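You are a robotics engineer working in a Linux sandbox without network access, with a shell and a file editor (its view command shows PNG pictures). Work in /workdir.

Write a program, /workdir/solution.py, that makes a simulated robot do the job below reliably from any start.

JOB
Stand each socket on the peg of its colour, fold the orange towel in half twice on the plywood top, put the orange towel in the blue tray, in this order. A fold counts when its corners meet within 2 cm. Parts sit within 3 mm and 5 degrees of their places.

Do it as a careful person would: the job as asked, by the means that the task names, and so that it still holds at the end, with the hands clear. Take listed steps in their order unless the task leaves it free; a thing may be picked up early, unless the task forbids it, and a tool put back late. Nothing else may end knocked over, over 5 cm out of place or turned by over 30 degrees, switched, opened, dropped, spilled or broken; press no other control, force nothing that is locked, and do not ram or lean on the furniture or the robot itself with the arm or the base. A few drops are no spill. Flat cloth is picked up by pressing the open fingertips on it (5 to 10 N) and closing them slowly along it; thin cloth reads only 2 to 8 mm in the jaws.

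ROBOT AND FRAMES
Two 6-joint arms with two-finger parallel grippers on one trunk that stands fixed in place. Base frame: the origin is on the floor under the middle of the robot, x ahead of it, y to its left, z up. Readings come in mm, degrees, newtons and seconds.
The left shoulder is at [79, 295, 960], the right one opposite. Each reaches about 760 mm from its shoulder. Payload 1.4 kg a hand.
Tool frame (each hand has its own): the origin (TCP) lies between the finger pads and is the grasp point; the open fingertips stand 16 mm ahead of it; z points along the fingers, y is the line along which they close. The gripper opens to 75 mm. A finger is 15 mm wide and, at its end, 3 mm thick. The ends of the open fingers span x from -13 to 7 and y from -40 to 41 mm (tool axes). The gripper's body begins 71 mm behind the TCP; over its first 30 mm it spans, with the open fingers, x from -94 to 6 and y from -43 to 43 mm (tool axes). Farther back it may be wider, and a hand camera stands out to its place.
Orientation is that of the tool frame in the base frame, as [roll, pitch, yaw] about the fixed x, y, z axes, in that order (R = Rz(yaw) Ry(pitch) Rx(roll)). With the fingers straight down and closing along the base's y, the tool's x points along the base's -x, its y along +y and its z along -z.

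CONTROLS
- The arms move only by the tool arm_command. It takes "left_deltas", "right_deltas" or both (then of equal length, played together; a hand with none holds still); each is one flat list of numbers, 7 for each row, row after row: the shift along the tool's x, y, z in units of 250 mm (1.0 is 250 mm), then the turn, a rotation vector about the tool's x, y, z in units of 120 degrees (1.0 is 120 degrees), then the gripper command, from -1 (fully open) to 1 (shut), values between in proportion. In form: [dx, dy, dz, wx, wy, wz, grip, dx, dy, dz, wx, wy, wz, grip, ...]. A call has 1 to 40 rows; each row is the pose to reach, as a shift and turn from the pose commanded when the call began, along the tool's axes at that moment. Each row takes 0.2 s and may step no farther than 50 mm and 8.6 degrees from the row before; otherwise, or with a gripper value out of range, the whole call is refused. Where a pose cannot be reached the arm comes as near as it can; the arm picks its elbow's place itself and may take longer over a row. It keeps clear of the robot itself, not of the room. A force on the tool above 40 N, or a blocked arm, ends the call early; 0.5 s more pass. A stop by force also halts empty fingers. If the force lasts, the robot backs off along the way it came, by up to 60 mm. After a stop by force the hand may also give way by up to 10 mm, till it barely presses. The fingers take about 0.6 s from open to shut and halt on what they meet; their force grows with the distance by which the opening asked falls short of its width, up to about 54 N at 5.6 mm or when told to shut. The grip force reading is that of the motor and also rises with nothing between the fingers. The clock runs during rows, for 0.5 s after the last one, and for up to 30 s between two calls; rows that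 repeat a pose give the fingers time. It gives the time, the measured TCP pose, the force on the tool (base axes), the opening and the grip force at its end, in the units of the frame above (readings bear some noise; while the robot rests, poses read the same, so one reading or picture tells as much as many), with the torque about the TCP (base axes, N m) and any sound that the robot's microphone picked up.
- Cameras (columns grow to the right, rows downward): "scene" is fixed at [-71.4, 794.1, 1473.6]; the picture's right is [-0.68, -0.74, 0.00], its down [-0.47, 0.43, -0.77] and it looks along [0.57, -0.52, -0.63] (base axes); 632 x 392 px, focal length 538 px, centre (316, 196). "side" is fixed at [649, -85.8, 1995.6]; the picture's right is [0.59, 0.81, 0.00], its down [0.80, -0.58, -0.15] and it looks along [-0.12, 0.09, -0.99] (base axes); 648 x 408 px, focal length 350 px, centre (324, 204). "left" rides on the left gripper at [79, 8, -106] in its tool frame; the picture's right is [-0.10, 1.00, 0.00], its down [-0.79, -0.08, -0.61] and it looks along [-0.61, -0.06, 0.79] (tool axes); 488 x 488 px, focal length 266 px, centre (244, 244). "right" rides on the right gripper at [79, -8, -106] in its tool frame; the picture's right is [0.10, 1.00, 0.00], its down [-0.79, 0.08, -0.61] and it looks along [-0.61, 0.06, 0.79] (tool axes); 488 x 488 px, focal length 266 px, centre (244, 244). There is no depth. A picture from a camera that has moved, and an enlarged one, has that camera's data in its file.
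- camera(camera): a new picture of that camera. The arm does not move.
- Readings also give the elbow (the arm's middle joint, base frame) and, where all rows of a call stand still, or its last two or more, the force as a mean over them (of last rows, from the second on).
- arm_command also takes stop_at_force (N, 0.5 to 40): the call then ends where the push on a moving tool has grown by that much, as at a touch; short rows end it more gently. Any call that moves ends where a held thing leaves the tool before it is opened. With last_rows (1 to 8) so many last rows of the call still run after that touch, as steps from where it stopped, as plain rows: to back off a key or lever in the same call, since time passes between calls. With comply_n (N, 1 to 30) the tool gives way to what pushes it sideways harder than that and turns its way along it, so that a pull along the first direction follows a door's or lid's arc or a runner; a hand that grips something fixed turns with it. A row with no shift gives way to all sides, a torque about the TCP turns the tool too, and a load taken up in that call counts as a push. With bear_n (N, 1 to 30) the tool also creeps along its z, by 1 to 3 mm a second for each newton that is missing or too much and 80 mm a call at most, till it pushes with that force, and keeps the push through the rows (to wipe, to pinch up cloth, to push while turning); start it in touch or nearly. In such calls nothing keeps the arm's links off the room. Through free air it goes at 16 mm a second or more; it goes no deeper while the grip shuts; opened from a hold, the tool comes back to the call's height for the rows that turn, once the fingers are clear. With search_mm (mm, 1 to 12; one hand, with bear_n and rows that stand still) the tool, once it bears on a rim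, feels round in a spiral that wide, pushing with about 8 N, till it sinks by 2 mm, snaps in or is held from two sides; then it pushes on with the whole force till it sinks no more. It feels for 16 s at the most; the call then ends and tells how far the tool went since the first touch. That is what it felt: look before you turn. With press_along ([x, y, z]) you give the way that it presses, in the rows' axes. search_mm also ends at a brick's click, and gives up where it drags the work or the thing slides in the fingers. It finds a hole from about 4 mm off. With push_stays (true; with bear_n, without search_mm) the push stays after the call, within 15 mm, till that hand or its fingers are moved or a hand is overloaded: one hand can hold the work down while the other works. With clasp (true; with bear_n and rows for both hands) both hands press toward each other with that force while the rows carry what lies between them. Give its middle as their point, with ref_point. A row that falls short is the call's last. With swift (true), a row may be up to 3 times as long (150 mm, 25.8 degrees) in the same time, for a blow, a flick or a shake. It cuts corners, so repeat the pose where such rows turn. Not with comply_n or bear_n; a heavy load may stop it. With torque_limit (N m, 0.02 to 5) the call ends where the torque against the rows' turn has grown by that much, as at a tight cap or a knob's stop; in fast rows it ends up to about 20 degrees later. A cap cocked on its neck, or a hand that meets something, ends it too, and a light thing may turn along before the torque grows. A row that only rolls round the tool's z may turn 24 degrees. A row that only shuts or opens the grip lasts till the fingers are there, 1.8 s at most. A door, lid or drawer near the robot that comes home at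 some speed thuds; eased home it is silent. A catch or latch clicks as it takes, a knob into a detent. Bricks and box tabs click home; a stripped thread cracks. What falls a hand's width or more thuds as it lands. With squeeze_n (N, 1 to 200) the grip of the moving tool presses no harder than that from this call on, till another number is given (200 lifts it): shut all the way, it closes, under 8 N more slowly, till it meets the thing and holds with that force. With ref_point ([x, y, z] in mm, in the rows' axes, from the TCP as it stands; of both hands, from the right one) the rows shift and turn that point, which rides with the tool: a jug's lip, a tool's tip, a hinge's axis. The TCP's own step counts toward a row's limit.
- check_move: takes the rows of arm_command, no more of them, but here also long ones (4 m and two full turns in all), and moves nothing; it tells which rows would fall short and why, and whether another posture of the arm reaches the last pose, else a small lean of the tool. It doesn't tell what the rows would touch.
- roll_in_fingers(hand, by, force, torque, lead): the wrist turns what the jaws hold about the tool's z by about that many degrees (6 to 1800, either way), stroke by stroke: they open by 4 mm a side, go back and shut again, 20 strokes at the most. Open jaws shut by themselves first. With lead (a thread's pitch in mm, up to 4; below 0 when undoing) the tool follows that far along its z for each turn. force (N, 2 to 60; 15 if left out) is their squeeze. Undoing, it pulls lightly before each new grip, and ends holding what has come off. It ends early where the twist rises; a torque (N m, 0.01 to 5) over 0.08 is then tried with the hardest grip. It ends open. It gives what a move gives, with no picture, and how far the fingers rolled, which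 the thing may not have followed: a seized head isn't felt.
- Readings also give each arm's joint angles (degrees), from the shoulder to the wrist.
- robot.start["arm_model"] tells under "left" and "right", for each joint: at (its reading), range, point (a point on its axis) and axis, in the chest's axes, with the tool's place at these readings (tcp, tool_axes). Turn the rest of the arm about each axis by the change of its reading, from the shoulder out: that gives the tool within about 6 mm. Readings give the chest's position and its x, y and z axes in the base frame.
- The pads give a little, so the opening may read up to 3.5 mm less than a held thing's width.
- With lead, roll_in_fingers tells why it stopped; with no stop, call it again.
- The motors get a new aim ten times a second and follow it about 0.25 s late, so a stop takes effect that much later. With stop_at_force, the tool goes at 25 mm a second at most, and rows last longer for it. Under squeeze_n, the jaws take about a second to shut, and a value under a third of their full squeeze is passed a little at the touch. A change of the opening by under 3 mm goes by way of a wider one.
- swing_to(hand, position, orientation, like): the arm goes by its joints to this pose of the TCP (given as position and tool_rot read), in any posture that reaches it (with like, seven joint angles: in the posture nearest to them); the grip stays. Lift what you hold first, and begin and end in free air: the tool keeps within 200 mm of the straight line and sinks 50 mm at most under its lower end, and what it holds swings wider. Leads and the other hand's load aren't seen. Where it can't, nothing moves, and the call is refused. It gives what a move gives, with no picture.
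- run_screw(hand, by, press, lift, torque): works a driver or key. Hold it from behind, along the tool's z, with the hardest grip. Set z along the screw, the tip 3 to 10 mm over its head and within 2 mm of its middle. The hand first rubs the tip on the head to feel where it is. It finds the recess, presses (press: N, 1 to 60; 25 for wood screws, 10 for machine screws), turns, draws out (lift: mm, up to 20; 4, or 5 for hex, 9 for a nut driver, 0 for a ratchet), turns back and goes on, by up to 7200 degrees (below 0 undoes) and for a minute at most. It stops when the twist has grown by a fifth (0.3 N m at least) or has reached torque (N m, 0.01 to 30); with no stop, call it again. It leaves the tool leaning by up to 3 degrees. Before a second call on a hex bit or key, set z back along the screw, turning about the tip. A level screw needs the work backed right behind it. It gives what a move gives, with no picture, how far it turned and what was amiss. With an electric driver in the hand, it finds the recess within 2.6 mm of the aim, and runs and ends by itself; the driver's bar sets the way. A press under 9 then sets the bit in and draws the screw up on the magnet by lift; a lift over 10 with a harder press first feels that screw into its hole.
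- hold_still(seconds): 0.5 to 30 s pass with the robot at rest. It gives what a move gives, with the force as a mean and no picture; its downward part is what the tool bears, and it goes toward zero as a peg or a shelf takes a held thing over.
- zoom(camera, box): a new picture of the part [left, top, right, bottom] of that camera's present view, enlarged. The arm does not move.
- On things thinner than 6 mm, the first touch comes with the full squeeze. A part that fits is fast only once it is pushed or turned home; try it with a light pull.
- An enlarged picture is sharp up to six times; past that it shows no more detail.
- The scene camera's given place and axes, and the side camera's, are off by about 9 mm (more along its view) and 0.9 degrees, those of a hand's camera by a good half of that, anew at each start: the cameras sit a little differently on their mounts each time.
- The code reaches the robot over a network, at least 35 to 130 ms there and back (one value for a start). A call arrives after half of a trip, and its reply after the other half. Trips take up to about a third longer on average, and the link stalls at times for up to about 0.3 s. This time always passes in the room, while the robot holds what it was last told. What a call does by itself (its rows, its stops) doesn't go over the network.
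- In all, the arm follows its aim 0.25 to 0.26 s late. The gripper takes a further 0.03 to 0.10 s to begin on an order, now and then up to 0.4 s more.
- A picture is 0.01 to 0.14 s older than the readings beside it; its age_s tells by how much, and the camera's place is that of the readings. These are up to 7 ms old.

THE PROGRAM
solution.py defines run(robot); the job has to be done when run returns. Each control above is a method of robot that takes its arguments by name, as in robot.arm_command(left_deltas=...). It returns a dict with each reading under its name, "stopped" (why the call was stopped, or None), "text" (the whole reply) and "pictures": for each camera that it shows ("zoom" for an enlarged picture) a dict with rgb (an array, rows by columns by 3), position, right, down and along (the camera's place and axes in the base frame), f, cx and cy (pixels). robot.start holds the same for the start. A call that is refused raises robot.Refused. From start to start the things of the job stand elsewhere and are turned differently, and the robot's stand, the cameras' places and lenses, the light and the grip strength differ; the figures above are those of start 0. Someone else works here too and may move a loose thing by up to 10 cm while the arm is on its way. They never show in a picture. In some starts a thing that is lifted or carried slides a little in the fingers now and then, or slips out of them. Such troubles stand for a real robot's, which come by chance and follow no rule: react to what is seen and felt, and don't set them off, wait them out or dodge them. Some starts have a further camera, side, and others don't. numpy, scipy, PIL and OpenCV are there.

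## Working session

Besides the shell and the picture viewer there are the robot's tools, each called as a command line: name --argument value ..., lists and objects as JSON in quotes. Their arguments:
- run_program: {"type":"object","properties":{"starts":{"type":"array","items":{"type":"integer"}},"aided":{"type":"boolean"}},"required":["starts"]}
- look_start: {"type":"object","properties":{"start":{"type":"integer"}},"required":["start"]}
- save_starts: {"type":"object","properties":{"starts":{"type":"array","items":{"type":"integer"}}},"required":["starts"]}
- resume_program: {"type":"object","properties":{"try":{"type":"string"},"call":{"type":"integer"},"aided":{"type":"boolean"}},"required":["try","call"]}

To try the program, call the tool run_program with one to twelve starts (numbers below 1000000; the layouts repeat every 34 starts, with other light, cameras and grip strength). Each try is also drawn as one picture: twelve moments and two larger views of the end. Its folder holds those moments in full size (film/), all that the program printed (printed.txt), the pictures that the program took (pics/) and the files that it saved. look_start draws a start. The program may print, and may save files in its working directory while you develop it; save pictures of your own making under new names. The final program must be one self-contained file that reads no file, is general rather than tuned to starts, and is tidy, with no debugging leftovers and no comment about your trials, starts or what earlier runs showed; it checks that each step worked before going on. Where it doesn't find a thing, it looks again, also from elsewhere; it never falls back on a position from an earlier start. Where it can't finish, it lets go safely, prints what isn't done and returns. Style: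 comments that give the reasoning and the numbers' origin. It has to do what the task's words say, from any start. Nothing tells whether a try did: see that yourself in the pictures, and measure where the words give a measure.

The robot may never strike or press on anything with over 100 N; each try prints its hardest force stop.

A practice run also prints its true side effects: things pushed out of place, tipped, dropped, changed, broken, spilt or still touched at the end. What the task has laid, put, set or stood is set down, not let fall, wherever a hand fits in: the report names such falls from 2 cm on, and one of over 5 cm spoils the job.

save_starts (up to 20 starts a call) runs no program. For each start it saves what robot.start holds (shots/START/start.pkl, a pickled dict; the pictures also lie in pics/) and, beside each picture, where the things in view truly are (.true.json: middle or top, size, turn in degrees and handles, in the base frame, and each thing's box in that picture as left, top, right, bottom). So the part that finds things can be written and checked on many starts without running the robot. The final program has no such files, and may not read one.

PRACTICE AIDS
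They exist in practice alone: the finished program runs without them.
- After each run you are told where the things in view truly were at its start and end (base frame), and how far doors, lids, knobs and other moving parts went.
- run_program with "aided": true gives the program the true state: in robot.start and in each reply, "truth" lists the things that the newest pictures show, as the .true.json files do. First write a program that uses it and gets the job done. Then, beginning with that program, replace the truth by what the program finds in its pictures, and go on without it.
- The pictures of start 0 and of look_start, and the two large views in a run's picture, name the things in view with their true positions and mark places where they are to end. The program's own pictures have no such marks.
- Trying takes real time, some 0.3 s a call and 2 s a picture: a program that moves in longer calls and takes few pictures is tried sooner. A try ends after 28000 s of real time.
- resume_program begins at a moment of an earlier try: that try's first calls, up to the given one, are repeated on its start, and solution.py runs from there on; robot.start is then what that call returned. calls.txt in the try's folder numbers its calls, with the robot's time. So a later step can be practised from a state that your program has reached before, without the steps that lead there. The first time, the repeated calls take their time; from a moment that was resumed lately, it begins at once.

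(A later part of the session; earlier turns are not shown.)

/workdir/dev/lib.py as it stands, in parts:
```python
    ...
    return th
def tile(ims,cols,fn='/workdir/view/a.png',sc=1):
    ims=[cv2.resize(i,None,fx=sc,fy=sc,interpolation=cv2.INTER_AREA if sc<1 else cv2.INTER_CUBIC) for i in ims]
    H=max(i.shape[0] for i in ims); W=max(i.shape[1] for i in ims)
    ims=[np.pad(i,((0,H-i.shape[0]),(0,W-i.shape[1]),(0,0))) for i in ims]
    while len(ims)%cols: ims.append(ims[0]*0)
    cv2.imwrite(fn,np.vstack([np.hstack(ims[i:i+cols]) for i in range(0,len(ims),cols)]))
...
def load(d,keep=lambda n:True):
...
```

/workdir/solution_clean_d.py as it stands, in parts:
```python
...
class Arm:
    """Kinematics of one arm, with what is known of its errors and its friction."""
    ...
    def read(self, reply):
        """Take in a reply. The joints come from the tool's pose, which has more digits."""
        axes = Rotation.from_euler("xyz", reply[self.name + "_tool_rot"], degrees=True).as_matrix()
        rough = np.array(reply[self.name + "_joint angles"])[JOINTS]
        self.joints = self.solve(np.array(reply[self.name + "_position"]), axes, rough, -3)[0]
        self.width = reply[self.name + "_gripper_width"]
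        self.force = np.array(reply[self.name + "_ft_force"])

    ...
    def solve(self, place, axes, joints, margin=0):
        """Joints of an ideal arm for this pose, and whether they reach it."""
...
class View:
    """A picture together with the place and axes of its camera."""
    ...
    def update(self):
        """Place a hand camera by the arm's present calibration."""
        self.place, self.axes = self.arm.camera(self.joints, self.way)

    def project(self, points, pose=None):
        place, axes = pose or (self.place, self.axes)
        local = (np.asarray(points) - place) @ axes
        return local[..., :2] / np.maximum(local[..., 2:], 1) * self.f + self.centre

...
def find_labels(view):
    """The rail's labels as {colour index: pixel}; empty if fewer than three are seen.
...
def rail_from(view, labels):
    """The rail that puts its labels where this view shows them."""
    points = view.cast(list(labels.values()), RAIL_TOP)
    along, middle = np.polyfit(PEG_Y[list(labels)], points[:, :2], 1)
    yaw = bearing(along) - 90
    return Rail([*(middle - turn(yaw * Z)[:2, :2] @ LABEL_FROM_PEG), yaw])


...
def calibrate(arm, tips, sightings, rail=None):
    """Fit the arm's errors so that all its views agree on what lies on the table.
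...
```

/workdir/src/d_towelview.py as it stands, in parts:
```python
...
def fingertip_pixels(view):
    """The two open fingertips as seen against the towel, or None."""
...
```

```bash
cd /workdir && cat src/a_head.py src/b_arm.py src/e_rig.py src/f_survey.py
```

```text
"""Stand seven sockets on their pegs, fold a towel in half twice and lay it in a tray.

The arms are soft and their readings are off by degrees, so each arm first calibrates itself
with its hand camera, and every grasp and placement is aimed from a fresh, close picture.
Lengths are in mm and angles in degrees, in the base frame unless a comment says otherwise.
"""
import cv2
import numpy as np
from scipy.spatial.transform import Rotation

# The sizes and colours of the things, as measured in calibrated hand camera pictures.
TABLE = 735.0                           # height of the plywood top
COLOURS = ("orange", "purple", "yellow", "green", "blue", "red", "white")   # in the rail's order
# Hue, its spread and the least saturation of the labels and bands.
HUE = {"orange": (22, 8, .62), "purple": (280, 28, .33), "yellow": (46, 9, .62),
       "green": (125, 40, .3), "blue": (223, 20, .33), "red": (2, 10, .55)}
BAND_TINT = np.array([-54, 65, -86, -151, 112, -4])     # direction of band / steel in log colour
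RADIUS = np.array([10.9, 10.9, 11.4, 12.2, 13.6, 15.3, 16.7])               # of each socket
HEIGHT = 38.0                           # of every socket
BAND = (16.0, 28.3)                     # the coloured band's edges over the socket's foot
RAIL_TOP = TABLE + 12.3
PEG_TOP = RAIL_TOP + 15
# In the rail's frame, which starts at the middle peg: its outline, pegs and square labels.
RAIL_MIDDLE, RAIL_HALF = np.array([-10, -7.5]), np.array([30, 132.5])
PEG_Y = np.array([106.8, 72.6, 37.0, 0.0, -38.4, -78.2, -119.4])
LABEL_FROM_PEG = np.array([-30.5, 8.0])
LABEL_HALF = 6.1
TOWEL_AREA = 370 * 320
TRAY_AREA = 270 * 260
TRAY_RIM = 30                           # height over the table

X, Y, Z = np.eye(3)


class Trouble(Exception):
    """A step cannot be finished."""


def unit(v):
    return v / (np.linalg.norm(v, axis=-1, keepdims=True) + 1e-12)


def length(v):
    return np.linalg.norm(v, axis=-1)


def turn(vector):
    """Rotation matrix of a rotation vector in degrees."""
    return cv2.Rodrigues(np.radians(np.asarray(vector, float)))[0]


def turn_vector(matrix):
    return Rotation.from_matrix(matrix).as_rotvec(degrees=True)


def bearing(v):
    return np.degrees(np.arctan2(v[1], v[0]))


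def wrap(angle, period=360):
    return (angle + period / 2) % period - period / 2


def at_height(point, z):
    return np.array([point[0], point[1], z], float)


def heading_of(axes):
    return wrap(bearing(axes[:, 1]) - 90)


def hand_axes(heading, lean, roll=0):
    """Tool axes: fingers down, leaning forward along `heading`, rolled about themselves."""
    return turn(heading * Z) @ turn((180 - lean) * Y) @ turn(roll * Z)


# ---------------------------------------------------------------- one arm

JOINTS = [0, 1, 3, 4, 5, 6]             # the third of the seven readings is a dummy
# Degrees per joint. FRICTION is how far a moving joint trails its command (a first guess,
# learnt on the way); PLAY is how far the link then trails the motor's reading.
FRICTION = np.array([.2, .85, .65, .7, .52, .45])
PLAY = np.array([.14, 0, 0, 0, .06, .06])
SAG = np.array([0, .0014, 0, 0, 0, 0])  # degrees per mm of reach: the shoulder bends unread
STIFFNESS = np.array([1.4, 1.4, 1.4, .6, .18, .18])     # N m per degree off the aim
TIP = np.array([4, 0, 16.])             # between the fingers' ends, in the tool's frame


class Arm:
    """Kinematics of one arm, with what is known of its errors and its friction."""

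    def __init__(self, start, name):
        self.name, self.side = name, 1 if name == "left" else -1
        model, chest = start["arm_model"][name], np.array(start["chest position"])
        self.zero, self.limits, points, axes = (
            np.array(model[key])[JOINTS] for key in ("at", "range", "point", "axis"))
        self.points, self.axes = points + chest, unit(axes)
        self.base = self.points[0]
        self.tcp = np.array(model["tcp"]) + chest
        self.tool = Rotation.from_matrix(np.array(model["tool_axes"]).T).as_matrix()
        picture = start["pictures"][name]
        self.lens = self.tool.T @ (picture["position"] - self.tcp)
        self.lens_axes = self.tool.T @ np.array([picture[k] for k in ("right", "down", "along")]).T
        self.set_errors(np.zeros(13))
        self.friction = FRICTION.copy()
        self.way = np.zeros(6)          # from -1 to 1: against which side friction holds
        self.grip = -1.0
        self.read(start)
        self.aim = self.joints.copy()

    def read(self, reply):
        """Take in a reply. The joints come from the tool's pose, which has more digits."""
        axes = Rotation.from_euler("xyz", reply[self.name + "_tool_rot"], degrees=True).as_matrix()
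        rough = np.array(reply[self.name + "_joint angles"])[JOINTS]
        self.joints = self.solve(np.array(reply[self.name + "_position"]), axes, rough, -3)[0]
        self.width = reply[self.name + "_gripper_width"]
        self.force = np.array(reply[self.name + "_ft_force"])

    def forward(self, joints):
        """Tool place, tool axes and Jacobian (mm and degrees per degree) of an ideal arm."""
        rotation, shift, points, axes = np.eye(3), np.zeros(3), [], []
        for point, axis, angle in zip(self.points, self.axes, joints - self.zero):
            points.append(rotation @ point + shift)
            axes.append(rotation @ axis)
            rotation = rotation @ turn(axis * angle)
            shift = points[-1] - rotation @ point
        place, axes = rotation @ self.tcp + shift, np.array(axes)
        return place, rotation @ self.tool, np.vstack([np.radians(np.cross(axes, place - points)).T, axes.T])

    def solve(self, place, axes, joints, margin=0):
        """Joints of an ideal arm for this pose, and whether they reach it."""
        weight = np.array([1, 1, 1, 4, 4, 4])           # a degree counts like 4 mm
        for _ in range(25):
            here, frame, jacobian = self.forward(joints)
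            error = np.r_[place - here, turn_vector(axes @ frame.T)] * weight
            if abs(error).max() < .02:
                return joints, True
            jacobian *= weight[:, None]
            step = np.linalg.solve(jacobian.T @ jacobian + .01 * np.eye(6), jacobian.T @ error)
            joints = np.clip(joints + step * min(1, 25 / abs(step).max()),
                             self.limits[:, 0] + margin, self.limits[:, 1] - margin)
        return joints, False

    def set_errors(self, errors):
        """Six joint offsets, the camera's shift and turn on its mount, and a height offset.

        The readings are right about the tool's place in the start posture, however askew
        the wrist is, so what the offsets would add there is taken off everywhere.
        """
        self.errors = errors
        self.shift = self.tcp - self.forward(self.zero + errors[:6])[0] + errors[12] * Z
        # A wrist that is bent farther than it reads, or may be, has that much less way to go.
        self.top = self.limits[:, 1] - np.eye(6)[3] * (max(errors[3] - 3, 0) if errors.any() else 6)

    def true_pose(self, joints, way):
        place, axes, _ = self.forward(joints + self.bend(self.forward(joints)[0]) - PLAY * way)
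        return place + self.shift, axes

    def bend(self, place):
        """True joint angles less their readings."""
        return self.errors[:6] + SAG * (length((place - self.base)[:2]) - 400)

    def joints_for(self, place, axes, near=None, margin=1):
        """The readings at which the tool truly has this pose, and whether it can."""
        bend = self.bend(place)
        if near is None:
            near = np.array([-self.side * bearing(place - self.base), 35, 85, 40, 90, 0])
        joints, reached = self.solve(place - self.shift, axes, near + bend, -8)
        within = np.clip(joints - bend, self.limits[:, 0] + margin, self.top - margin)
        return within, reached and np.allclose(within, joints - bend) and within[2] > 7 * margin

    def reaches(self, place, axes, margin=5):
        return self.joints_for(place, axes, margin=margin)[1]

    def pose(self):
        """Where the tool truly is."""
        return self.true_pose(self.joints, self.way)

    def mount(self):
        return self.lens + self.errors[6:9], turn(self.errors[9:12]) @ self.lens_axes

    def camera(self, joints, way):
        (place, axes), (lens, lens_axes) = self.true_pose(joints, way), self.mount()
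        return place + axes @ lens, axes @ lens_axes


def tip_pose(arm, tip, axes):
    """The pose with the fingertips at `tip`, leaning outward as far as the reach demands."""
    hinge = np.cross(unit(at_height(tip - arm.base, 0)), Z)
    for margin in 5, 3:
        for lean in range(0, 41, 3):    # any more would bring the camera down to the tray's rim
            leaning = turn(lean * hinge) @ axes
            if arm.reaches(tip - leaning @ TIP, leaning, margin):
                return tip - leaning @ TIP, leaning
    raise Trouble(f"the {arm.name} arm does not reach far enough")


def tip_of(arm):
    place, axes = arm.pose()
    return place + axes @ TIP


# ---------------------------------------------------------------- moving and looking

def between(first, second, share):
    """The pose this share of the way from one pose to another."""
    return (first[0] + share * (second[0] - first[0]),
            turn(share * turn_vector(second[1] @ first[1].T)) @ first[1])


def steps_between(first, second, mm, degrees):
    return int(max(length(second[0] - first[0]) / mm,
                   length(turn_vector(second[1] @ first[1].T)) / degrees)) + 1


def gentle(tracks):
    """The same joint tracks, {arm: rows}, slowed so that the soft arm is not left swinging:
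    no more than 4.5 degrees a row in shoulder and elbow, and eased in and out."""
    strides = np.max([abs(np.diff(track, axis=0))[:, :3].max(1) for track in tracks.values()], 0)
    clock = np.r_[0, np.cumsum(np.maximum(strides / 4.5, 1))]
    times = np.linspace(0, clock[-1], int(clock[-1] + 1.9))
    times = np.sort(np.r_[times, np.array([1 / 3, clock[-1] - 1 / 3])[strides[[0, -1]] > 1.5]])
    return {arm: np.transpose([np.interp(times, clock, angles) for angles in np.transpose(track)])
            for arm, track in tracks.items()}


def as_deltas(origin, rows):
    """Rows of (place, axes, grip) in arm_command's form, from the commanded pose `origin`."""
    start, frame = origin[:2]
    return [float(value) for place, axes, grip in rows for value in
            (*frame.T @ (place - start) / 250, *turn_vector(frame.T @ axes) / 120, grip)]


def grip_for(opening):
    return float(np.clip(1 - 2 * opening / 75, -1, 1))


class Rig:
    """The robot, commanded in true poses."""

    def __init__(self, robot):
        self.robot = robot
        self.left, self.right = self.arms = [Arm(robot.start, name) for name in ("left", "right")]
        self.fixed = [name for name in ("scene", "side") if name in robot.start["pictures"]]

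    def send(self, aims, grips=None, **options):
        """Play lists of joint aims, {arm: aims}, of equal length. Gives why it stopped, or None."""
        poses = {arm: [arm.forward(arm.aim)] for arm in aims}
        for number, row in enumerate(zip(*aims.values())):
            ends = {arm: (poses[arm][-1], arm.forward(aim)[:2]) for arm, aim in zip(aims, row)}
            count = max(steps_between(*pair, 48, 8.2) for pair in ends.values())    # a row's limits
            for arm, pair in ends.items():
                arm.grip = grips[number] if grips else arm.grip
                poses[arm] += [(*between(*pair, (k + 1) / count), arm.grip) for k in range(count)]
        for first in range(0, len(poses[arm]) - 1, 40):
            deltas = {}
            for arm, chain in poses.items():
                origin, *rows = chain[first:first + 41]
                deltas[arm.name + "_deltas"] = as_deltas(origin, rows)
            reply = self.robot.arm_command(**deltas, **options)
            for arm in self.arms:
                arm.read(reply)
            if reply["stopped"]:
                break
        for arm in self.arms:           # a stop resets the command of both arms
            arm.aim = arm.joints if reply["stopped"] else aims.get(arm, [arm.aim])[-1]
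        return reply["stopped"]

    def follow(self, paths, step=35, free=True):
        """Move through lists of true poses, {arm: poses}, at `step` mm a row.

        Each joint's aim leads by its friction. After a move through `free` air, what is
        left over corrects that figure, and the next move starts from where the arm is.
        """
        tracks = {arm: [arm.joints - PLAY * arm.way] for arm in paths}
        last = {arm: arm.pose() for arm in paths}
        for row in zip(*paths.values()):
            count = max(steps_between(last[arm], pose, step, min(6.5, step / 2.5))
                        for arm, pose in zip(paths, row))
            for arm, pose in zip(paths, row):
                for k in range(count):          # the joints bridge what is out of reach on the way
                    place, axes = between(last[arm], pose, (k + 1) / count)
                    joints = arm.joints_for(place, axes, tracks[arm][-1])[0]
                    near = length(arm.true_pose(joints, 0)[0] - place) < 20
                    tracks[arm].append(joints if near else tracks[arm][-1])
                if not near:
                    raise Trouble(f"the {arm.name} arm does not reach far enough")
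                last[arm] = pose
        return self.play(gentle(tracks), free)

    def play(self, tracks, free):
        aims, before = {arm: [] for arm in tracks}, {arm: arm.way for arm in tracks}
        for arm, track in tracks.items():
            for earlier, joints in zip(track, track[1:]):
                arm.way = np.clip(arm.way + (joints - earlier) / .05, -1, 1)
                aims[arm].append(joints + (arm.friction + PLAY) * arm.way)
        stopped = self.send(aims)
        if free and not stopped:
            for arm, track in tracks.items():
                short = np.clip(track[-1] + PLAY * arm.way - arm.joints, -.6, .6)
                arm.friction = np.clip(arm.friction + .08 * short * (arm.way - before[arm]),
                                       .4 * FRICTION, 1.7 * FRICTION)
                off = arm.joints + arm.friction * arm.way - arm.aim
                arm.aim = arm.aim + off - np.clip(.35 * off, -.2, .2)   # that part is chance
        return stopped

    def move(self, arm, place, axes, step=35, free=True):
        return self.follow({arm: [(place, axes)]}, step, free)

    def settle(self, arm, place, axes, within):
        """Bring the tool to `within` mm of a pose, ready to go straight down from it.

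        Friction is only predictable in a joint that has just moved. So every joint steps
        back a little and runs up to its angle from the side that it will go on from.
        """
        goal = arm.joints_for(place, axes, arm.joints)[0]
        onward = arm.joints_for(place - 10 * Z, axes, goal)[0] - goal
        back = goal - np.where(onward < -.02, -1, 1) * [.3, .5, .5, .6, .5, .5]
        for _ in range(3):
            track = [arm.joints - PLAY * arm.way, back, back, (back + goal) / 2, goal]
            if self.play({arm: track}, True) or length((arm.pose()[0] - place) * [1, 1, .5]) < within:
                return

    def can_reach(self, arm, place, axes):
        """Whether the joints reach this pose and the robot's own body leaves room for it."""
        joints, reached = arm.joints_for(place, axes, margin=5)
        deltas = as_deltas(arm.forward(arm.aim), [(*arm.forward(joints)[:2], arm.grip)])
        return reached and "fall short" not in self.robot.check_move(**{arm.name + "_deltas": deltas})["text"]

    def press(self, arm, newtons):
        """Bear down where the tool stands.

        A deeper aim would make the soft wrist skid. Instead each joint is aimed off by
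        just the angle at which its spring gives its share of the force.
        """
        torque = -newtons * np.degrees(arm.forward(arm.joints)[2][2]) / 1000
        arm.way = np.clip(torque / STIFFNESS / arm.friction, -1, 1)
        aim = arm.joints + torque / STIFFNESS + arm.friction * arm.way
        self.send({arm: [(arm.aim + aim) / 2, aim, aim]})

    def open_to(self, openings, rows=3, **options):
        """Set the fingers, {arm: mm}, and leave the arms' aims as they are."""
        for arm, opening in openings.items():
            arm.grip = grip_for(opening)
        return self.send({arm: [arm.aim] * rows for arm in openings}, **options)

    def picture(self, arm, at, zoom):
        if at is None:
            return self.robot.camera(camera=arm.name)["pictures"][arm.name]
        whole = View(self.robot.start["pictures"][arm.name], arm)
        half = whole.size / 2 / zoom
        middle = np.clip(whole.project(at), half, whole.size - half)
        box = [int(round(edge)) for edge in (*middle - half, *middle + half)]
        return self.robot.zoom(camera=arm.name, box=box)["pictures"]["zoom"]

    def look(self, arm, at=None, zoom=1):
        """A hand camera's view, enlarged round the point `at` if one is given. A camera
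        that is not where the last reading put it is still swinging, so it looks again."""
        for _ in range(3):
            picture, (place, axes, _) = self.picture(arm, at, zoom), arm.forward(arm.joints)
            if length(place + axes @ arm.lens - picture["position"]) < 1.2:
                break
            note('swinging', length(place + axes @ arm.lens - picture["position"]))  #D
            arm.read(self.robot.hold_still(seconds=.7))
        return View(picture, arm)

    def rest_pose(self, arm):
        """High over the table's front, on the arm's own side, clear of everything."""
        return at_height(arm.base + 220 * X + 30 * arm.side * Y, TABLE + 235), hand_axes(0, 15)

    def rest(self, *arms):
        self.follow({arm: [self.rest_pose(arm)] for arm in arms})

    def view_pose(self, arm, target, distance, lean, swing=0, roll=0, above=24):
        """A pose that shows `target` so many degrees above the picture's middle, clear of
        the fingers. A hand that leans more reaches farther, so it leans as it must."""
        lens, lens_axes = arm.mount()
        sight = lens_axes @ turn(above * X) @ Z
        for nearer in (1, .85, .7):
            for more in (0, 5, 10, -5, 15, -10, 20, 25, 30, 40):
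                axes = hand_axes(bearing(target - arm.base) + swing, lean + more, roll)
                place = target - axes @ (lens + nearer * distance * sight)
                if place[0] > 200 and place[2] > TABLE + 85 and arm.reaches(place, axes):
                    return place, axes
        return self.rest_pose(arm)

    def look_at(self, arm, target, distance, lean, swing=0, roll=0, above=24, zoom=1):
        self.move(arm, *self.view_pose(arm, target, distance, lean, swing, roll, above))
        return self.look(arm, target if zoom > 1 else None, zoom)


# ---------------------------------------------------------------- calibration

# How large Arm.errors tend to be. The hand's 2 to 6 degrees arise in the wrist.
ERROR_SPREAD = np.array([.3, .3, .3, 2.5, 1.5, 3.5, 7, 4, 7, .35, .35, .35, 3])


def calibrate(arm, tips, sightings, rail=None):
    """Fit the arm's errors so that all its views agree on what lies on the table.

    `tips` is a view with its fingertip pixels, which tie the camera to the fingers.
    `sightings` are (view, {name: pixel}); a name is ("label", k) on the rail, or
    (kind, k, z) for a point of unknown place at the height z. Gives the rail and the
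    typical misfit in standard deviations.
    """
    casts = {}
    for view, seen in sightings:
        for name in seen:
            if name[0] != "label":
                casts.setdefault(name, []).append(view.cast(seen[name], name[2])[:2])
    x = np.r_[arm.errors, rail.pose if rail else np.zeros(3),
              np.ravel([np.median(points, 0) for points in casts.values()])]

    def unpack(v):
        arm.set_errors(v[:13])
        places = {name: at_height(xy, name[2]) for name, xy in zip(casts, v[16:].reshape(-1, 2))}
        return {**places, **{("label", k): p for k, p in enumerate(Rail(v[13:16]).labels)}}

    def misfit(view, seen, places, nudge=0):
        pose = arm.camera(view.joints + nudge, view.way)
        return (view.project([places[name] for name in seen], pose) - list(seen.values())).ravel()

    # Besides 0.5 px on each point, each view has about 0.12 degrees of chance in each joint.
    weights, places = [], unpack(x)
    for view, seen in sightings:
        chance = np.array([misfit(view, seen, places, .12 * e) - misfit(view, seen, places) for e in np.eye(6)])
        values, vectors = np.linalg.eigh(chance.T @ chance + .25 * np.eye(2 * len(seen)))
        weights.append(vectors / np.sqrt(values) @ vectors.T)

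    def residuals(v):
        places = unpack(v)
        return np.concatenate([w @ misfit(*s, places) for w, s in zip(weights, sightings)] + [
            (tips[0].project(FINGERTIPS, arm.mount()) - tips[1]).ravel() * 400 / tips[0].f])
    for scale in (100, 8, 4):           # ever less say for outliers, such as a point that was moved
        x = robust_fit(residuals, x, lambda v: v[:13] / ERROR_SPREAD / scale, scale, 3)
    return Rail(x[13:16]), np.percentile(abs(residuals(x)), 85)


# ---------------------------------------------------------------- first look round

def look_round(rig, arm):
    """Views of the table: first the fixed cameras', then this hand's as it sweeps it."""
    for name in rig.fixed:
        yield View(rig.robot.camera(camera=name)["pictures"][name])
    for reach in (480, 560, 380):
        for heading in (0, 35, -30):
            target = at_height(arm.base + reach * turn(-arm.side * heading * Z) @ X, TABLE)
            yield rig.look_at(arm, target, 400, 20)


def find_roughly(rig, arm, mask_of, area, name):
    """The middle of the patch that has about this area, to a few cm."""
    best = None, 0
    for view in look_round(rig, arm):
        best = max(best, footprint([view], mask_of, TABLE), key=lambda patch: patch[1])
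        if best[1] > .7 * area:
            break
    if best[1] < .2 * area:
        raise Trouble(f"the {name} is nowhere to be seen")
    return middle_of(best[0])


def see_fingertips(rig, arm, towel):
    """The fingertips against the towel. Two views must agree, as a sheen can look like one."""
    rig.open_to({arm: 75})
    seen = []
    for distance, swing in ((340, 0), (310, 15), (310, -15), (280, 30), (280, -30), (260, 0)):
        rig.move(arm, *rig.view_pose(arm, towel, distance, 10, swing, above=7))
        place, axes = arm.pose()
        view = rig.look(arm, place + axes @ FINGERTIPS.mean(0), 2)
        pixels = fingertip_pixels(view)
        if pixels is not None:
            if any(abs(pixels - view.centre - earlier).max() < 2.5 for earlier in seen):
                return view, pixels
            seen.append(pixels - view.centre)
    raise Trouble(f"the {arm.name} fingertips cannot be made out")


def name_corners(view, known):
    """The towel's corners in a view, named after the nearest of those seen so far."""
    seen = {}
    for pixel in corner_pixels(view):
        place = view.cast(pixel, TABLE + 1.5)
        if not known or length(np.array(known) - place).min() > 120:
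            known.append(place)
        seen["corner", int(length(np.array(known) - place).argmin()), TABLE + 1.5] = pixel
    return seen


def sight_towel(rig, arm, towel):
    """The towel's corners from many sides: sightings for `calibrate`, and no rail."""
    views = [rig.look_at(arm, towel, distance, lean, swing * arm.side, 0, 20)
             for distance, lean, swing in ((400, 20, -25), (420, 25, 30), (440, 0, 0))]
    near, known = towel + [-150, 170 * arm.side, 0], []         # about the nearest corner
    for distance, lean, roll in ((330, 0, 0), (220, 25, 0), (220, 0, -50), (210, 0, 70)):
        views.append(rig.look_at(arm, near, distance, lean, 0, roll * arm.side))
    return [(view, name_corners(view, known)) for view in views], None


def find_rail(rig, arm):
    for view in look_round(rig, arm):
        labels = find_labels(view)
        if labels:
            view = rig.look_at(arm, rail_from(view, labels).labels[3], 340, 15)
            labels = find_labels(view)
        if len(labels) >= 5:
            return rail_from(view, labels)
    raise Trouble("the peg rail is nowhere to be seen")


def sight_rail(rig, arm):
    """The rail's labels from many sides: sightings for `calibrate`, and the rail roughly."""
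    rail, sightings = find_rail(rig, arm), []
    # Leaning forward keeps the wrist, whose error is not yet known, well off its end stop.
    for label, distance, lean, swing, roll, above in (
            (3, 340, 15, 0, 0, 24), (3, 270, 20, 0, 45, 24), (1, 210, 25, -25, 0, 24),
            (5, 210, 25, 25, 0, 24), (3, 270, 20, 0, -45, 24), (5, 330, 25, 25, 0, 12),
            (1, 330, 25, -25, 0, 12)):
        view = rig.look_at(arm, rail.labels[label], distance, lean, swing, roll, above)
        sightings.append((view, {("label", k): pixel for k, pixel in find_labels(view).items()}))
    return sightings, rail


def get_ready(rig, arm):
    """Calibrate an arm where it needs to be most exact: the left one on the rail, the right
    one on the towel. Gives the rail and the towel's middle."""
    for limit in 1.2, 2, 4:             # a sound fit is off by under one standard deviation
        arm.set_errors(np.zeros(13))
        towel = find_roughly(rig, arm, cloth_mask, TOWEL_AREA, "towel")
        tips = see_fingertips(rig, arm, towel)
        sightings, rail = sight_rail(rig, arm) if arm is rig.left else sight_towel(rig, arm, towel)
        sightings = [(view, seen) for view, seen in sightings if seen]
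        rail, misfit = calibrate(arm, tips, sightings, rail)
        note('rail' if arm is rig.left else 'cal', [len(s[1]) for s in sightings], arm.errors, misfit)  #D
        if len(sightings) >= 4 and misfit < limit:
            return rail, towel
    raise Trouble(f"the {arm.name} hand's pictures do not agree with each other")
```

```bash
cd /workdir && cat > dev/pp.py <<'E'
# usage: pp.py run cols scale first last [kinds]   tiles a clean run's pictures
import sys,glob,cv2,numpy as np,os
run,cols,sc,a,b=sys.argv[1],int(sys.argv[2]),float(sys.argv[3]),int(sys.argv[4]),int(sys.argv[5])
fs=sorted(glob.glob(f'/workdir/runs/{run}/pics/*.png'),key=lambda f:int(os.path.basename(f).split('_')[0]))
fs=[f for f in fs if a<=int(os.path.basename(f).split('_')[0])<=b and (len(sys.argv)<7 or any(k in os.path.basename(f) for k in sys.argv[6].split(',')))]
ims=[]
for f in fs:
    i=cv2.imread(f); i=cv2.resize(i,None,fx=sc*488/max(i.shape[:2]),fy=sc*488/max(i.shape[:2]),interpolation=cv2.INTER_AREA)
    cv2.putText(i,os.path.basename(f)[:-4],(3,12),0,.45,(0,255,0),1); ims.append(i)
H=max(i.shape[0] for i in ims); W=max(i.shape[1] for i in ims)
ims=[np.pad(i,((0,H-i.shape[0]),(0,W-i.shape[1]),(0,0))) for i in ims]
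while len(ims)%cols: ims.append(ims[0]*0)
cv2.imwrite('/workdir/view/a.png',np.vstack([np.hstack(ims[i:i+cols]) for i in range(0,len(ims),cols)])); print(len(fs))
E
python dev/pp.py 072_start331 4 .7 245 320
```

```text
15
```

View /workdir/view/a.png

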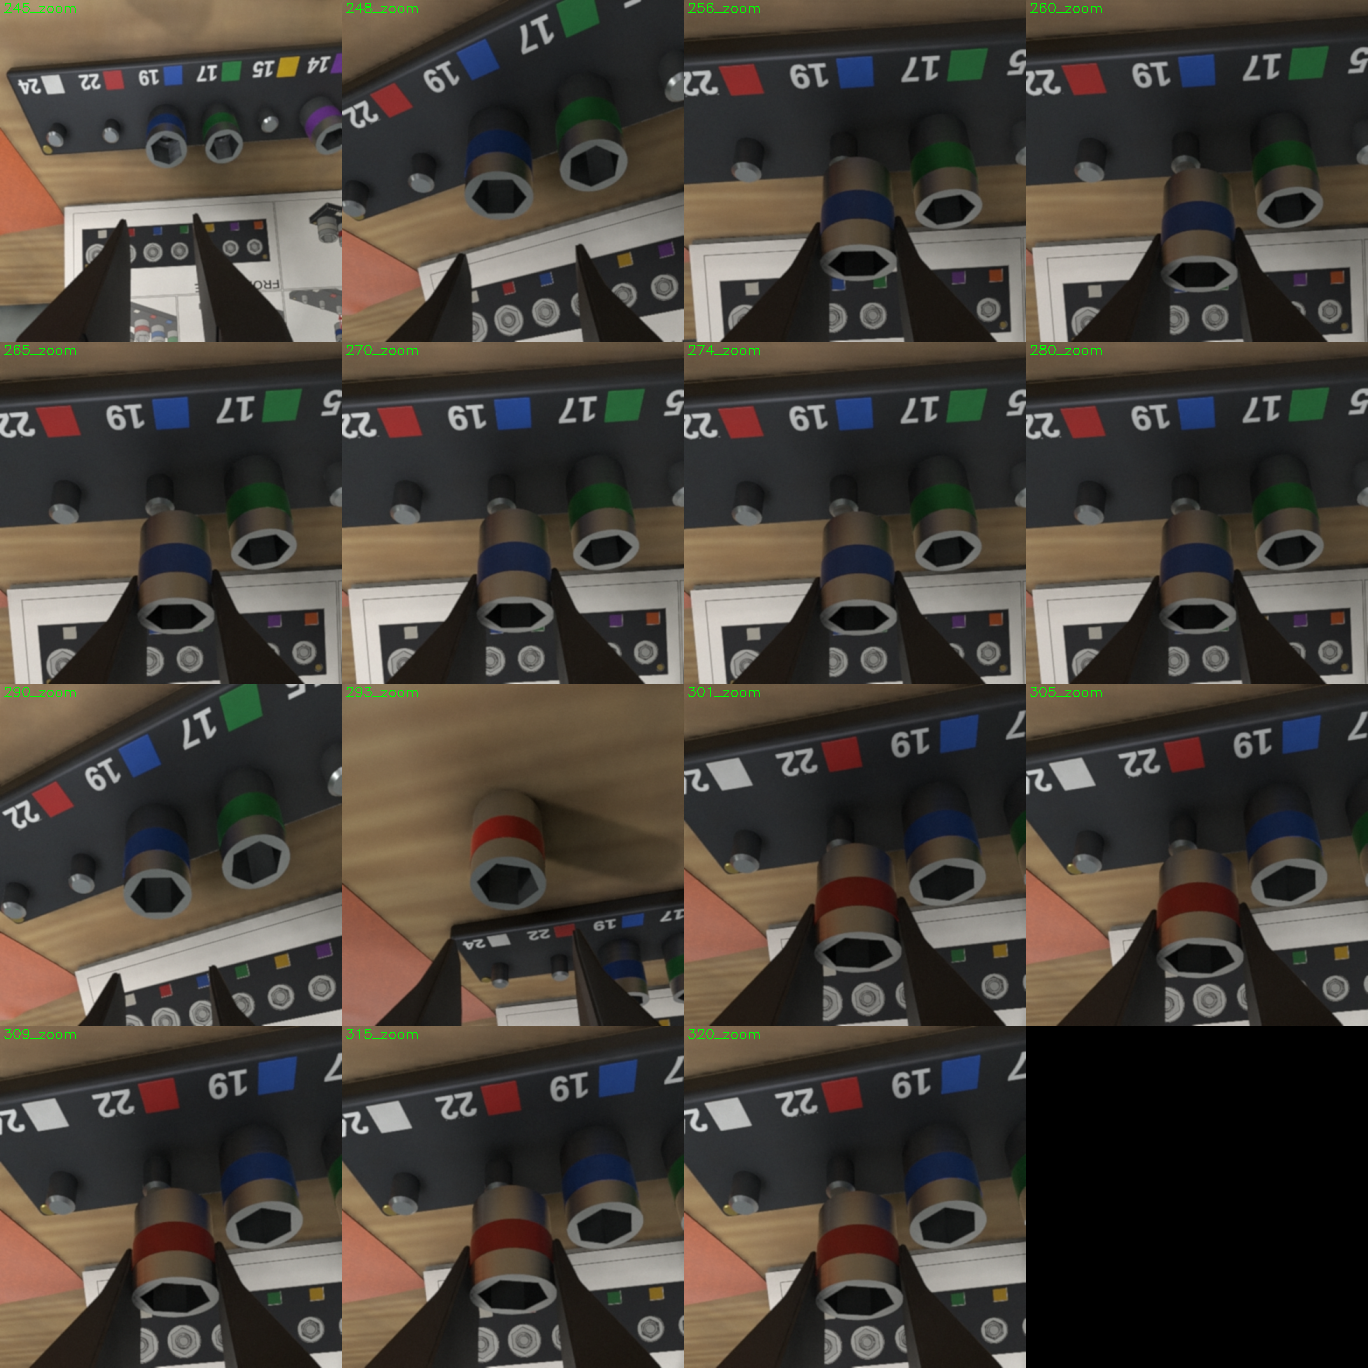

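save_starts --starts '[331,332]'

```text
shots/331: start.pkl, pics/000_scene.true.json, pics/000_right.true.json, pics/000_left.true.json, pics/000_side.true.json
shots/332: start.pkl, pics/000_scene.true.json, pics/000_right.true.json, pics/000_left.true.json, pics/000_side.true.json
```

```bash
cd /workdir && cat dev/fakelog.py; cat src/d_towelview.py; python dev/pp.py 072_start331 4 .7 1 62 left,zoom
```

```text
# rebuilds the right arm's calibration of a clean try from its pictures: fakelog.py run...
import json,glob,pickle,sys,numpy as np,importlib.util
from PIL import Image
np.set_printoptions(precision=1,suppress=True,linewidth=200)
spec=importlib.util.spec_from_file_location('s','/workdir/solution_clean_c.py'); S=importlib.util.module_from_spec(spec); spec.loader.exec_module(S)
def pic(f):
    j=json.load(open(f)); j['rgb']=np.array(Image.open(f[:-4]+'png').convert('RGB')); return j
for r in sys.argv[1:]:
    start=pickle.load(open(f'/workdir/shots/{r[9:]}/start.pkl','rb')); arm=S.Arm(start,'right')
    fs=[f for f in sorted(glob.glob(f'/workdir/runs/{r}/pics/*.json')) if '/000_' not in f]
    i=[k for k,f in enumerate(fs) if 'right' in f][0]; V=[]
    for f in fs[i-1:i+7]:
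        j=pic(f); A=np.array([j[k] for k in('right','down','along')]).T; R=S.Rotation.from_matrix(A@arm.lens_axes.T).as_matrix()
        q=arm.solve(np.array(j['position'])-R@arm.lens,R,np.array([0,35,85,40,90,0.]),-10)[0]
        arm.way=np.sign(q-arm.joints); arm.joints=q; V.append(S.View(j,arm))
    known=[]; sight=[(v,S.name_corners(v,known)) for v in V[1:]]
    m=S.calibrate(arm,(V[0],S.fingertip_pixels(V[0])),[s for s in sight if s[1]])[1]; print(r,arm.errors,m)
    pickle.dump((start,[dict(arm='left',errors=np.zeros(13)),dict(arm='right',errors=arm.errors)]),open(f'/workdir/runs/{r}/log.pkl','wb'))
# ---------------------------------------------------------------- towel, tray and fingers in pictures

def cloth_mask(view):
    """Under every light the towel's hue stays below 22 degrees and the wood's above 28."""
    hue, saturation, value = cv2.split(view.hsv)
    return (abs(hue - 15) < 10) & (saturation > .25) & (saturation * value > .13)


def wood_mask(view):
    hue, saturation, value = cv2.split(view.hsv)
    return (abs(hue - 40) < 15) & (saturation > .15) & (saturation * value > .04)


def tray_mask(view):
    hue, saturation, value = cv2.split(view.hsv)
    return (abs(hue - 211) < 13) & (saturation > .38) & (saturation * value > .08)


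def largest_patch(mask):
    mask = cv2.morphologyEx(mask.astype(np.uint8), cv2.MORPH_OPEN, np.ones((3, 3)))
    outlines = cv2.findContours(mask, cv2.RETR_EXTERNAL, cv2.CHAIN_APPROX_NONE)[0]
    return max(outlines, key=cv2.contourArea)[:, 0].astype(float) if outlines else None


def footprint(views, mask_of, z):
    """The outline of the largest patch that the views show on the level z, and its area.

    The views are laid out on a 2 mm grid that covers what the arms can reach.
    """
    cells = np.stack(np.meshgrid(np.arange(150., 900, 2), np.arange(-850., 850, 2), [z]), -1)[:, :, 0]
    covered = False
    for view in views:
        pixels = view.project(cells)
        covered = covered | view.shows(pixels) & (view.sample(mask_of(view).astype(np.float32), pixels) > .5)
    outline = largest_patch(covered)
    if outline is None:
        return None, 0
    return cells[tuple(outline.astype(int).T[::-1])], 4 * cv2.contourArea(outline.astype(np.float32))


def middle_of(points):
    return at_height(cv2.minAreaRect(points[:, :2].astype(np.float32))[0], TABLE)


def quadrangle(points):
    """The four points that span the largest area, counter-clockwise."""
    hull = cv2.convexHull(points[:, :2].astype(np.float32))[:, 0].astype(float)
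    box = cv2.boxPoints(cv2.minAreaRect(hull.astype(np.float32))).astype(float)
    corners = sorted(box, key=lambda p: bearing(p - box.mean(0)))
    for k in list(range(4)) * 3:
        chord = corners[(k + 1) % 4] - corners[k - 1]
        corners[k] = hull[np.argmax(hull @ [chord[1], -chord[0]])]
    return np.array([at_height(corner, points[0, 2]) for corner in corners])


CLOTH = np.array([.45, -.8, .35], np.float32)           # high on the towel, near zero on wood


def corner_pixels(view):
    """Corners of the flat towel: where two straight edges with wood outside meet squarely."""
    outline = largest_patch(cloth_mask(view))
    if outline is None:
        return []
    polygon = cv2.approxPolyDP(outline.astype(np.float32), 3, True)[:, 0]
    corners, wood, found = view.cast(polygon, TABLE + 1), wood_mask(view).astype(np.float32), []
    for k, corner in enumerate(corners):
        sides = corners[[(k + 1) % len(corners), k - 1]] - corner
        ways = unit(sides)
        if abs(ways[0] @ ways[1]) > .35 or length(sides).min() < 25:
            continue
        lines = []
        for side, way, inward in zip(sides, ways, ways[::-1]):
            points = corner + np.outer(np.linspace(5, min(70, length(side) - 3), 24), way)
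            pixels, normals, good = view.edges(points, way, -inward, CLOTH, 5)
            good &= view.sample(wood, pixels + 3.5 * normals) > .5
            if good.sum() >= 14:
                dx, dy, x, y = cv2.fitLine(pixels[good].astype(np.float32), cv2.DIST_L1, 0, .01, .01).ravel()
                line = np.array([dy, -dx, dx * y - dy * x])
                if (abs(pixels[good] @ line[:2] + line[2]) < .8).sum() >= 13:
                    lines.append(line)
        if len(lines) == 2:
            crossing = np.cross(*lines)
            found.append(crossing[:2] / crossing[2])
    return found


def corner_near(view, guess, outward, reach=50):
    """The towel's farthest point along `outward` within `reach` of `guess`, or None if
    neither wood nor the tray lies beyond that point, so that a finger may hide the rest."""
    outline = largest_patch(cloth_mask(view))
    if outline is None:
        return None
    places = view.cast(outline, guess[2])
    places = places[length(places - guess) < reach]
    if len(places) < 30:
        return None
    corner = places[np.argmax(places @ outward)]
    around = view.project([corner + 7 * turn(angle * Z) @ outward for angle in range(-90, 91, 20)])
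    bare = (wood_mask(view) | tray_mask(view)).astype(np.float32)
    bare = cv2.morphologyEx(bare, cv2.MORPH_CLOSE, np.ones((7, 7)))
    return corner if view.sample(bare, around).mean() > .75 and view.shows(view.project(corner)) else None


def shortfall(view, corners):
    """How far the folded towel's top half ends short of the lower one, by the open corner.

    Its edge throws a shadow, at whose border the light rises by over a tenth within 4 mm;
    creases are softer. The edge stands up a little, and so hides about 7 mm of the gap.
    """
    depths, inward = np.arange(6., 60), unit(np.cross(corners[3] - corners[0], Z))
    points = np.linspace(corners[3], corners[0], 60)[4:24, None] + depths[:, None] * inward
    light = np.log1p(view.sample(view.rgb.sum(-1), view.project(points)))
    rise = np.median(light[:, 4:] - light[:, :-4], 0)
    note('  rise', rise.max(), depths[rise.argmax() + 2])  #D
    return depths[rise.argmax() + 2] + 7 if rise.max() > .1 else 0


FINGERTIPS = np.array([[5.5, -39.3, 15.5], [5.5, 39.3, 15.5]])


def fingertip_pixels(view):
    """The two open fingertips as seen against the towel, or None."""
    place, axes = view.arm.true_pose(view.joints, view.way)
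    warmth, per_mm, found = view.rgb[..., 0] - view.rgb[..., 2], view.f / 145, []
    grid = np.stack(np.meshgrid(np.arange(-13, 13, .15), np.arange(-13, 16, .15)), -1)
    for guess in view.project(place + FINGERTIPS @ axes.T):
        pixels = guess + grid * per_mm
        patch = view.sample(warmth, pixels, cv2.INTER_CUBIC)
        behind = np.percentile(patch, 70)
        outline = largest_patch(patch < behind / 2)
        if behind < 35 or outline is None:
            return None
        top = outline[:, 1].min()
        tip = outline[outline[:, 1] < top + 8, 0]
        if top < 3 or outline[:, 1].max() < len(grid) - 2 or np.ptp(tip) > 45:
            return None
        found.append(pixels[int(top), int(round(tip.mean()))])
    return np.array(found)


16
```

View /workdir/view/a.png

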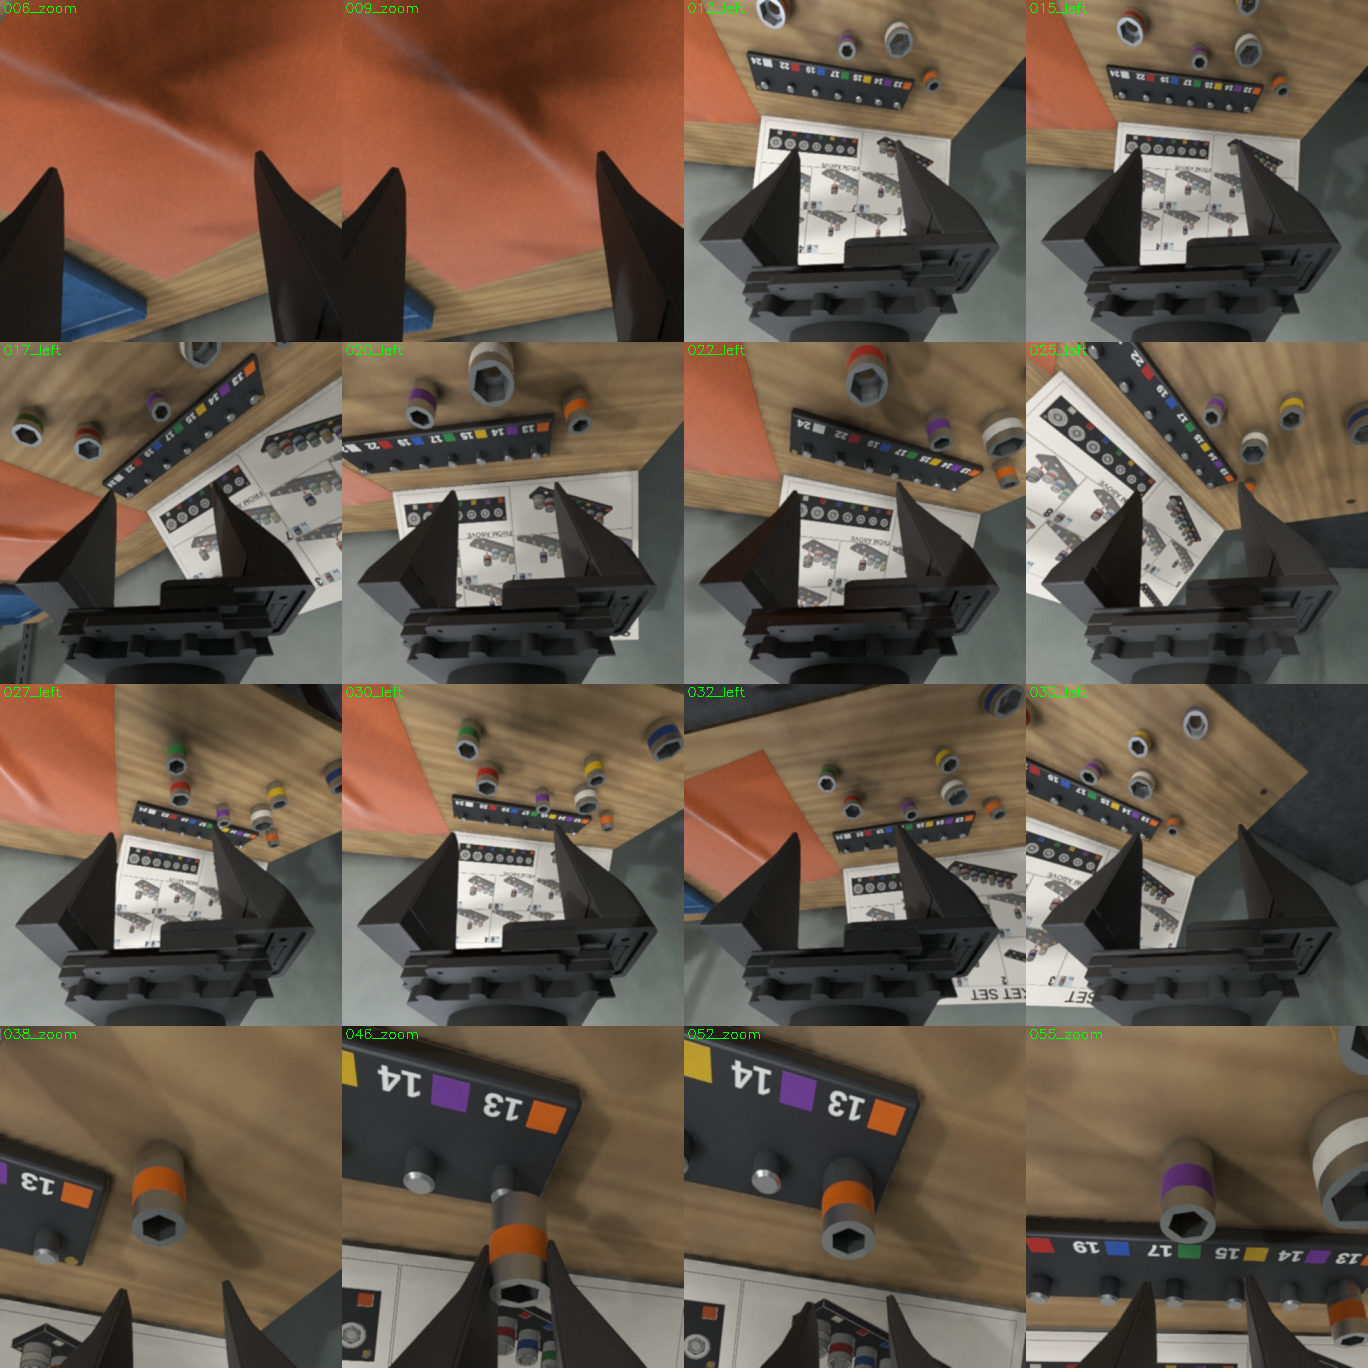

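```bash
cd /workdir && cat > dev/clean.py <<'E'
exec(open('/workdir/dev/lib.py').read())
from PIL import Image
def note(*a): print(*a)
def pic(f):
    j=json.load(open(f)); j['rgb']=np.array(Image.open(f[:-4]+'png').convert('RGB')); return j
def files(r):
    return sorted([f for f in glob.glob(f'/workdir/runs/{r}/pics/*.json') if '/000_' not in f and 'scene' not in f and 'side' not in f],key=lambda f:int(os.path.basename(f).split('_')[0]))
def num(f): return int(os.path.basename(f).split('_')[0])
def mkview(f,arm,way=None):
    j=pic(f); A=np.array([j[k] for k in('right','down','along')]).T; R=Rotation.from_matrix(A@arm.lens_axes.T).as_matrix()
    q=arm.solve(np.array(j['position'])-R@arm.lens,R,np.array([0,35,85,40,90,0.]),-10)[0]
    arm.way=np.sign(q-arm.joints) if way is None else way; arm.joints=q; v=View(j,arm); v.n=num(f); return v
def leftcal(r,verbose=True):
    start=pickle.load(open(f'/workdir/shots/{r[9:]}/start.pkl','rb')); arm=Arm(start,'left')
    fs=files(r); z=[k for k,f in enumerate(fs) if 'zoom' in f][0]
    while 'zoom' in fs[z+1]: z+=1
    V=[mkview(f,arm) for f in fs[z:z+9]]
    tips=(V[0],fingertip_pixels(V[0])); rail=rail_from(V[1],find_labels(V[1]))
    S=[(v,{('label',k):p for k,p in find_labels(v).items()}) for v in V[2:]]
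    if verbose: print('rough',rail.pose,[(v.n,sorted(k[1] for k in s)) for v,s in S])
    S=[s for s in S if s[1]]
    rail,m=calibrate(arm,tips,S,rail)
    if verbose: print(rail.pose,arm.errors,m)
    return start,arm,rail,tips,S
E
cat > /tmp/a.py <<'E'
exec(open('/workdir/dev/clean.py').read())
r='072_start331'
start,arm,rail,tips,S=leftcal(r)
for v,s in S:
    v.update(); print(v.n,[ (k[1],(v.project(rail.labels[k[1]])-p).round(1).tolist()) for k,p in s.items()])
for f in glob.glob('/workdir/shots/331/pics/*scene.true.json'):
    for t in json.load(open(f))['things']: print(t)
E
python /tmp/a.py
```

```text
rough [429.46 363.03  -1.56] [(15, [0, 1, 2, 3, 4, 5, 6]), (17, [0, 1, 2, 3, 4, 5]), (20, [0, 1, 2, 3, 4, 5, 6]), (22, [0, 1, 2, 3, 4, 5]), (25, [0, 1, 2, 3, 4, 5]), (27, [0, 1, 2, 3, 4, 5, 6]), (30, [0, 1, 2, 3, 4, 5, 6])]
[457.15 358.59  -0.22] [-0.    0.07  0.05 -3.27 -1.23  1.19 -4.25  5.46 -1.39  0.03 -0.24 -0.26  1.64] 0.25916531372213336
15 [(0, [-0.0, 0.6]), (1, [-0.0, 0.6]), (2, [0.1, 0.6]), (3, [0.1, 0.6]), (4, [0.3, 0.6]), (5, [0.3, 0.6]), (6, [0.4, 0.8])]
17 [(0, [-0.0, 0.2]), (1, [0.1, 0.1]), (2, [0.1, 0.0]), (3, [0.1, -0.0]), (4, [0.1, -0.0]), (5, [0.0, -0.1])]
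20 [(0, [-0.5, -0.3]), (1, [-0.5, -0.3]), (2, [-0.6, -0.2]), (3, [-0.7, -0.1]), (4, [-0.7, 0.0]), (5, [-0.7, 0.1]), (6, [-0.8, 0.1])]
22 [(0, [0.6, -0.1]), (1, [0.3, -0.1]), (2, [0.3, -0.1]), (3, [0.3, -0.1]), (4, [0.3, -0.0]), (5, [0.4, -0.1])]
25 [(0, [-0.0, 0.2]), (1, [-0.1, 0.2]), (2, [-0.0, 0.1]), (3, [-0.0, 0.2]), (4, [-0.0, 0.3]), (5, [0.1, 0.2])]
27 [(0, [0.1, -0.0]), (1, [-0.3, -0.2]), (2, [-0.3, -0.2]), (3, [0.3, -0.3]), (4, [-0.2, -0.2]), (5, [-0.1, -0.3]), (6, [-0.3, -0.2])]
30 [(0, [0.2, 0.1]), (1, [-0.0, 0.1]), (2, [0.1, -0.0]), (3, [0.2, -0.2]), (4, [0.1, -0.1]), (5, [0.1, -0.3]), (6, [-0.1, -0.1])]
{'name': 'orange banded socket', 'centre': [402.0, 518.0, 754.0], 'size': [22.0, 21.0, 38.0], 'yaw': 111.0, 'tilt': 0, 'foot_top_z': [735.0, 773.0], 'box': [274, 313, 285, 333]}
{'name': 'purple banded socket', 'centre': [375.0, 378.0, 754.0], 'size': [22.0, 21.0, 38.0], 'yaw': 75.0, 'tilt': 0, 'foot_top_z': [735.0, 773.0], 'box': [277, 261, 287, 279]}
{'name': 'yellow banded socket', 'centre': [303.0, 423.0, 754.0], 'size': [23.0, 22.0, 38.0], 'yaw': 161.0, 'tilt': 0, 'foot_top_z': [735.0, 773.0], 'box': [311, 271, 322, 289]}
{'name': 'green banded socket', 'centre': [298.0, 259.0, 754.0], 'size': [24.0, 23.0, 38.0], 'yaw': -71.0, 'tilt': 0, 'foot_top_z': [735.0, 773.0], 'box': [300, 222, 310, 239]}
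{'name': 'blue banded socket', 'centre': [247.0, 471.0, 754.0], 'size': [27.0, 26.0, 38.0], 'yaw': 93.0, 'tilt': 0, 'foot_top_z': [735.0, 773.0], 'box': [339, 282, 352, 303]}
{'name': 'red banded socket', 'centre': [350.0, 286.0, 754.0], 'size': [31.0, 29.0, 38.0], 'yaw': -24.0, 'tilt': 0, 'foot_top_z': [735.0, 773.0], 'box': [280, 232, 293, 251]}
{'name': 'white banded socket', 'centre': [356.0, 444.0, 754.0], 'size': [33.0, 32.0, 38.0], 'yaw': 65.0, 'tilt': 0, 'foot_top_z': [735.0, 773.0], 'box': [288, 280, 303, 302]}
{'name': 'orange towel', 'centre': [430.0, 15.0, 736.0], 'corners': [[610.0, -150.0, 736.0], [564.0, 217.0, 736.0], [250.0, 179.0, 736.0], [295.0, -188.0, 736.0]], 'top_z': 749.0, 'own_corners': [[250.0, 179.0, 736.0], [295.0, -188.0, 736.0], [610.0, -150.0, 736.0], [564.0, 217.0, 736.0]], 'lies_open': 0.99, 'box': [187, 147, 316, 239]}
{'name': 'plywood top', 'top': [480.0, 30.0, 735.0], 'size': [1240.0, 520.0], 'yaw': -90.0}
{'name': 'blue tray', 'top': [503.0, -333.0, 739.0], 'size': [256.0, 246.0], 'yaw': -96.0}
```

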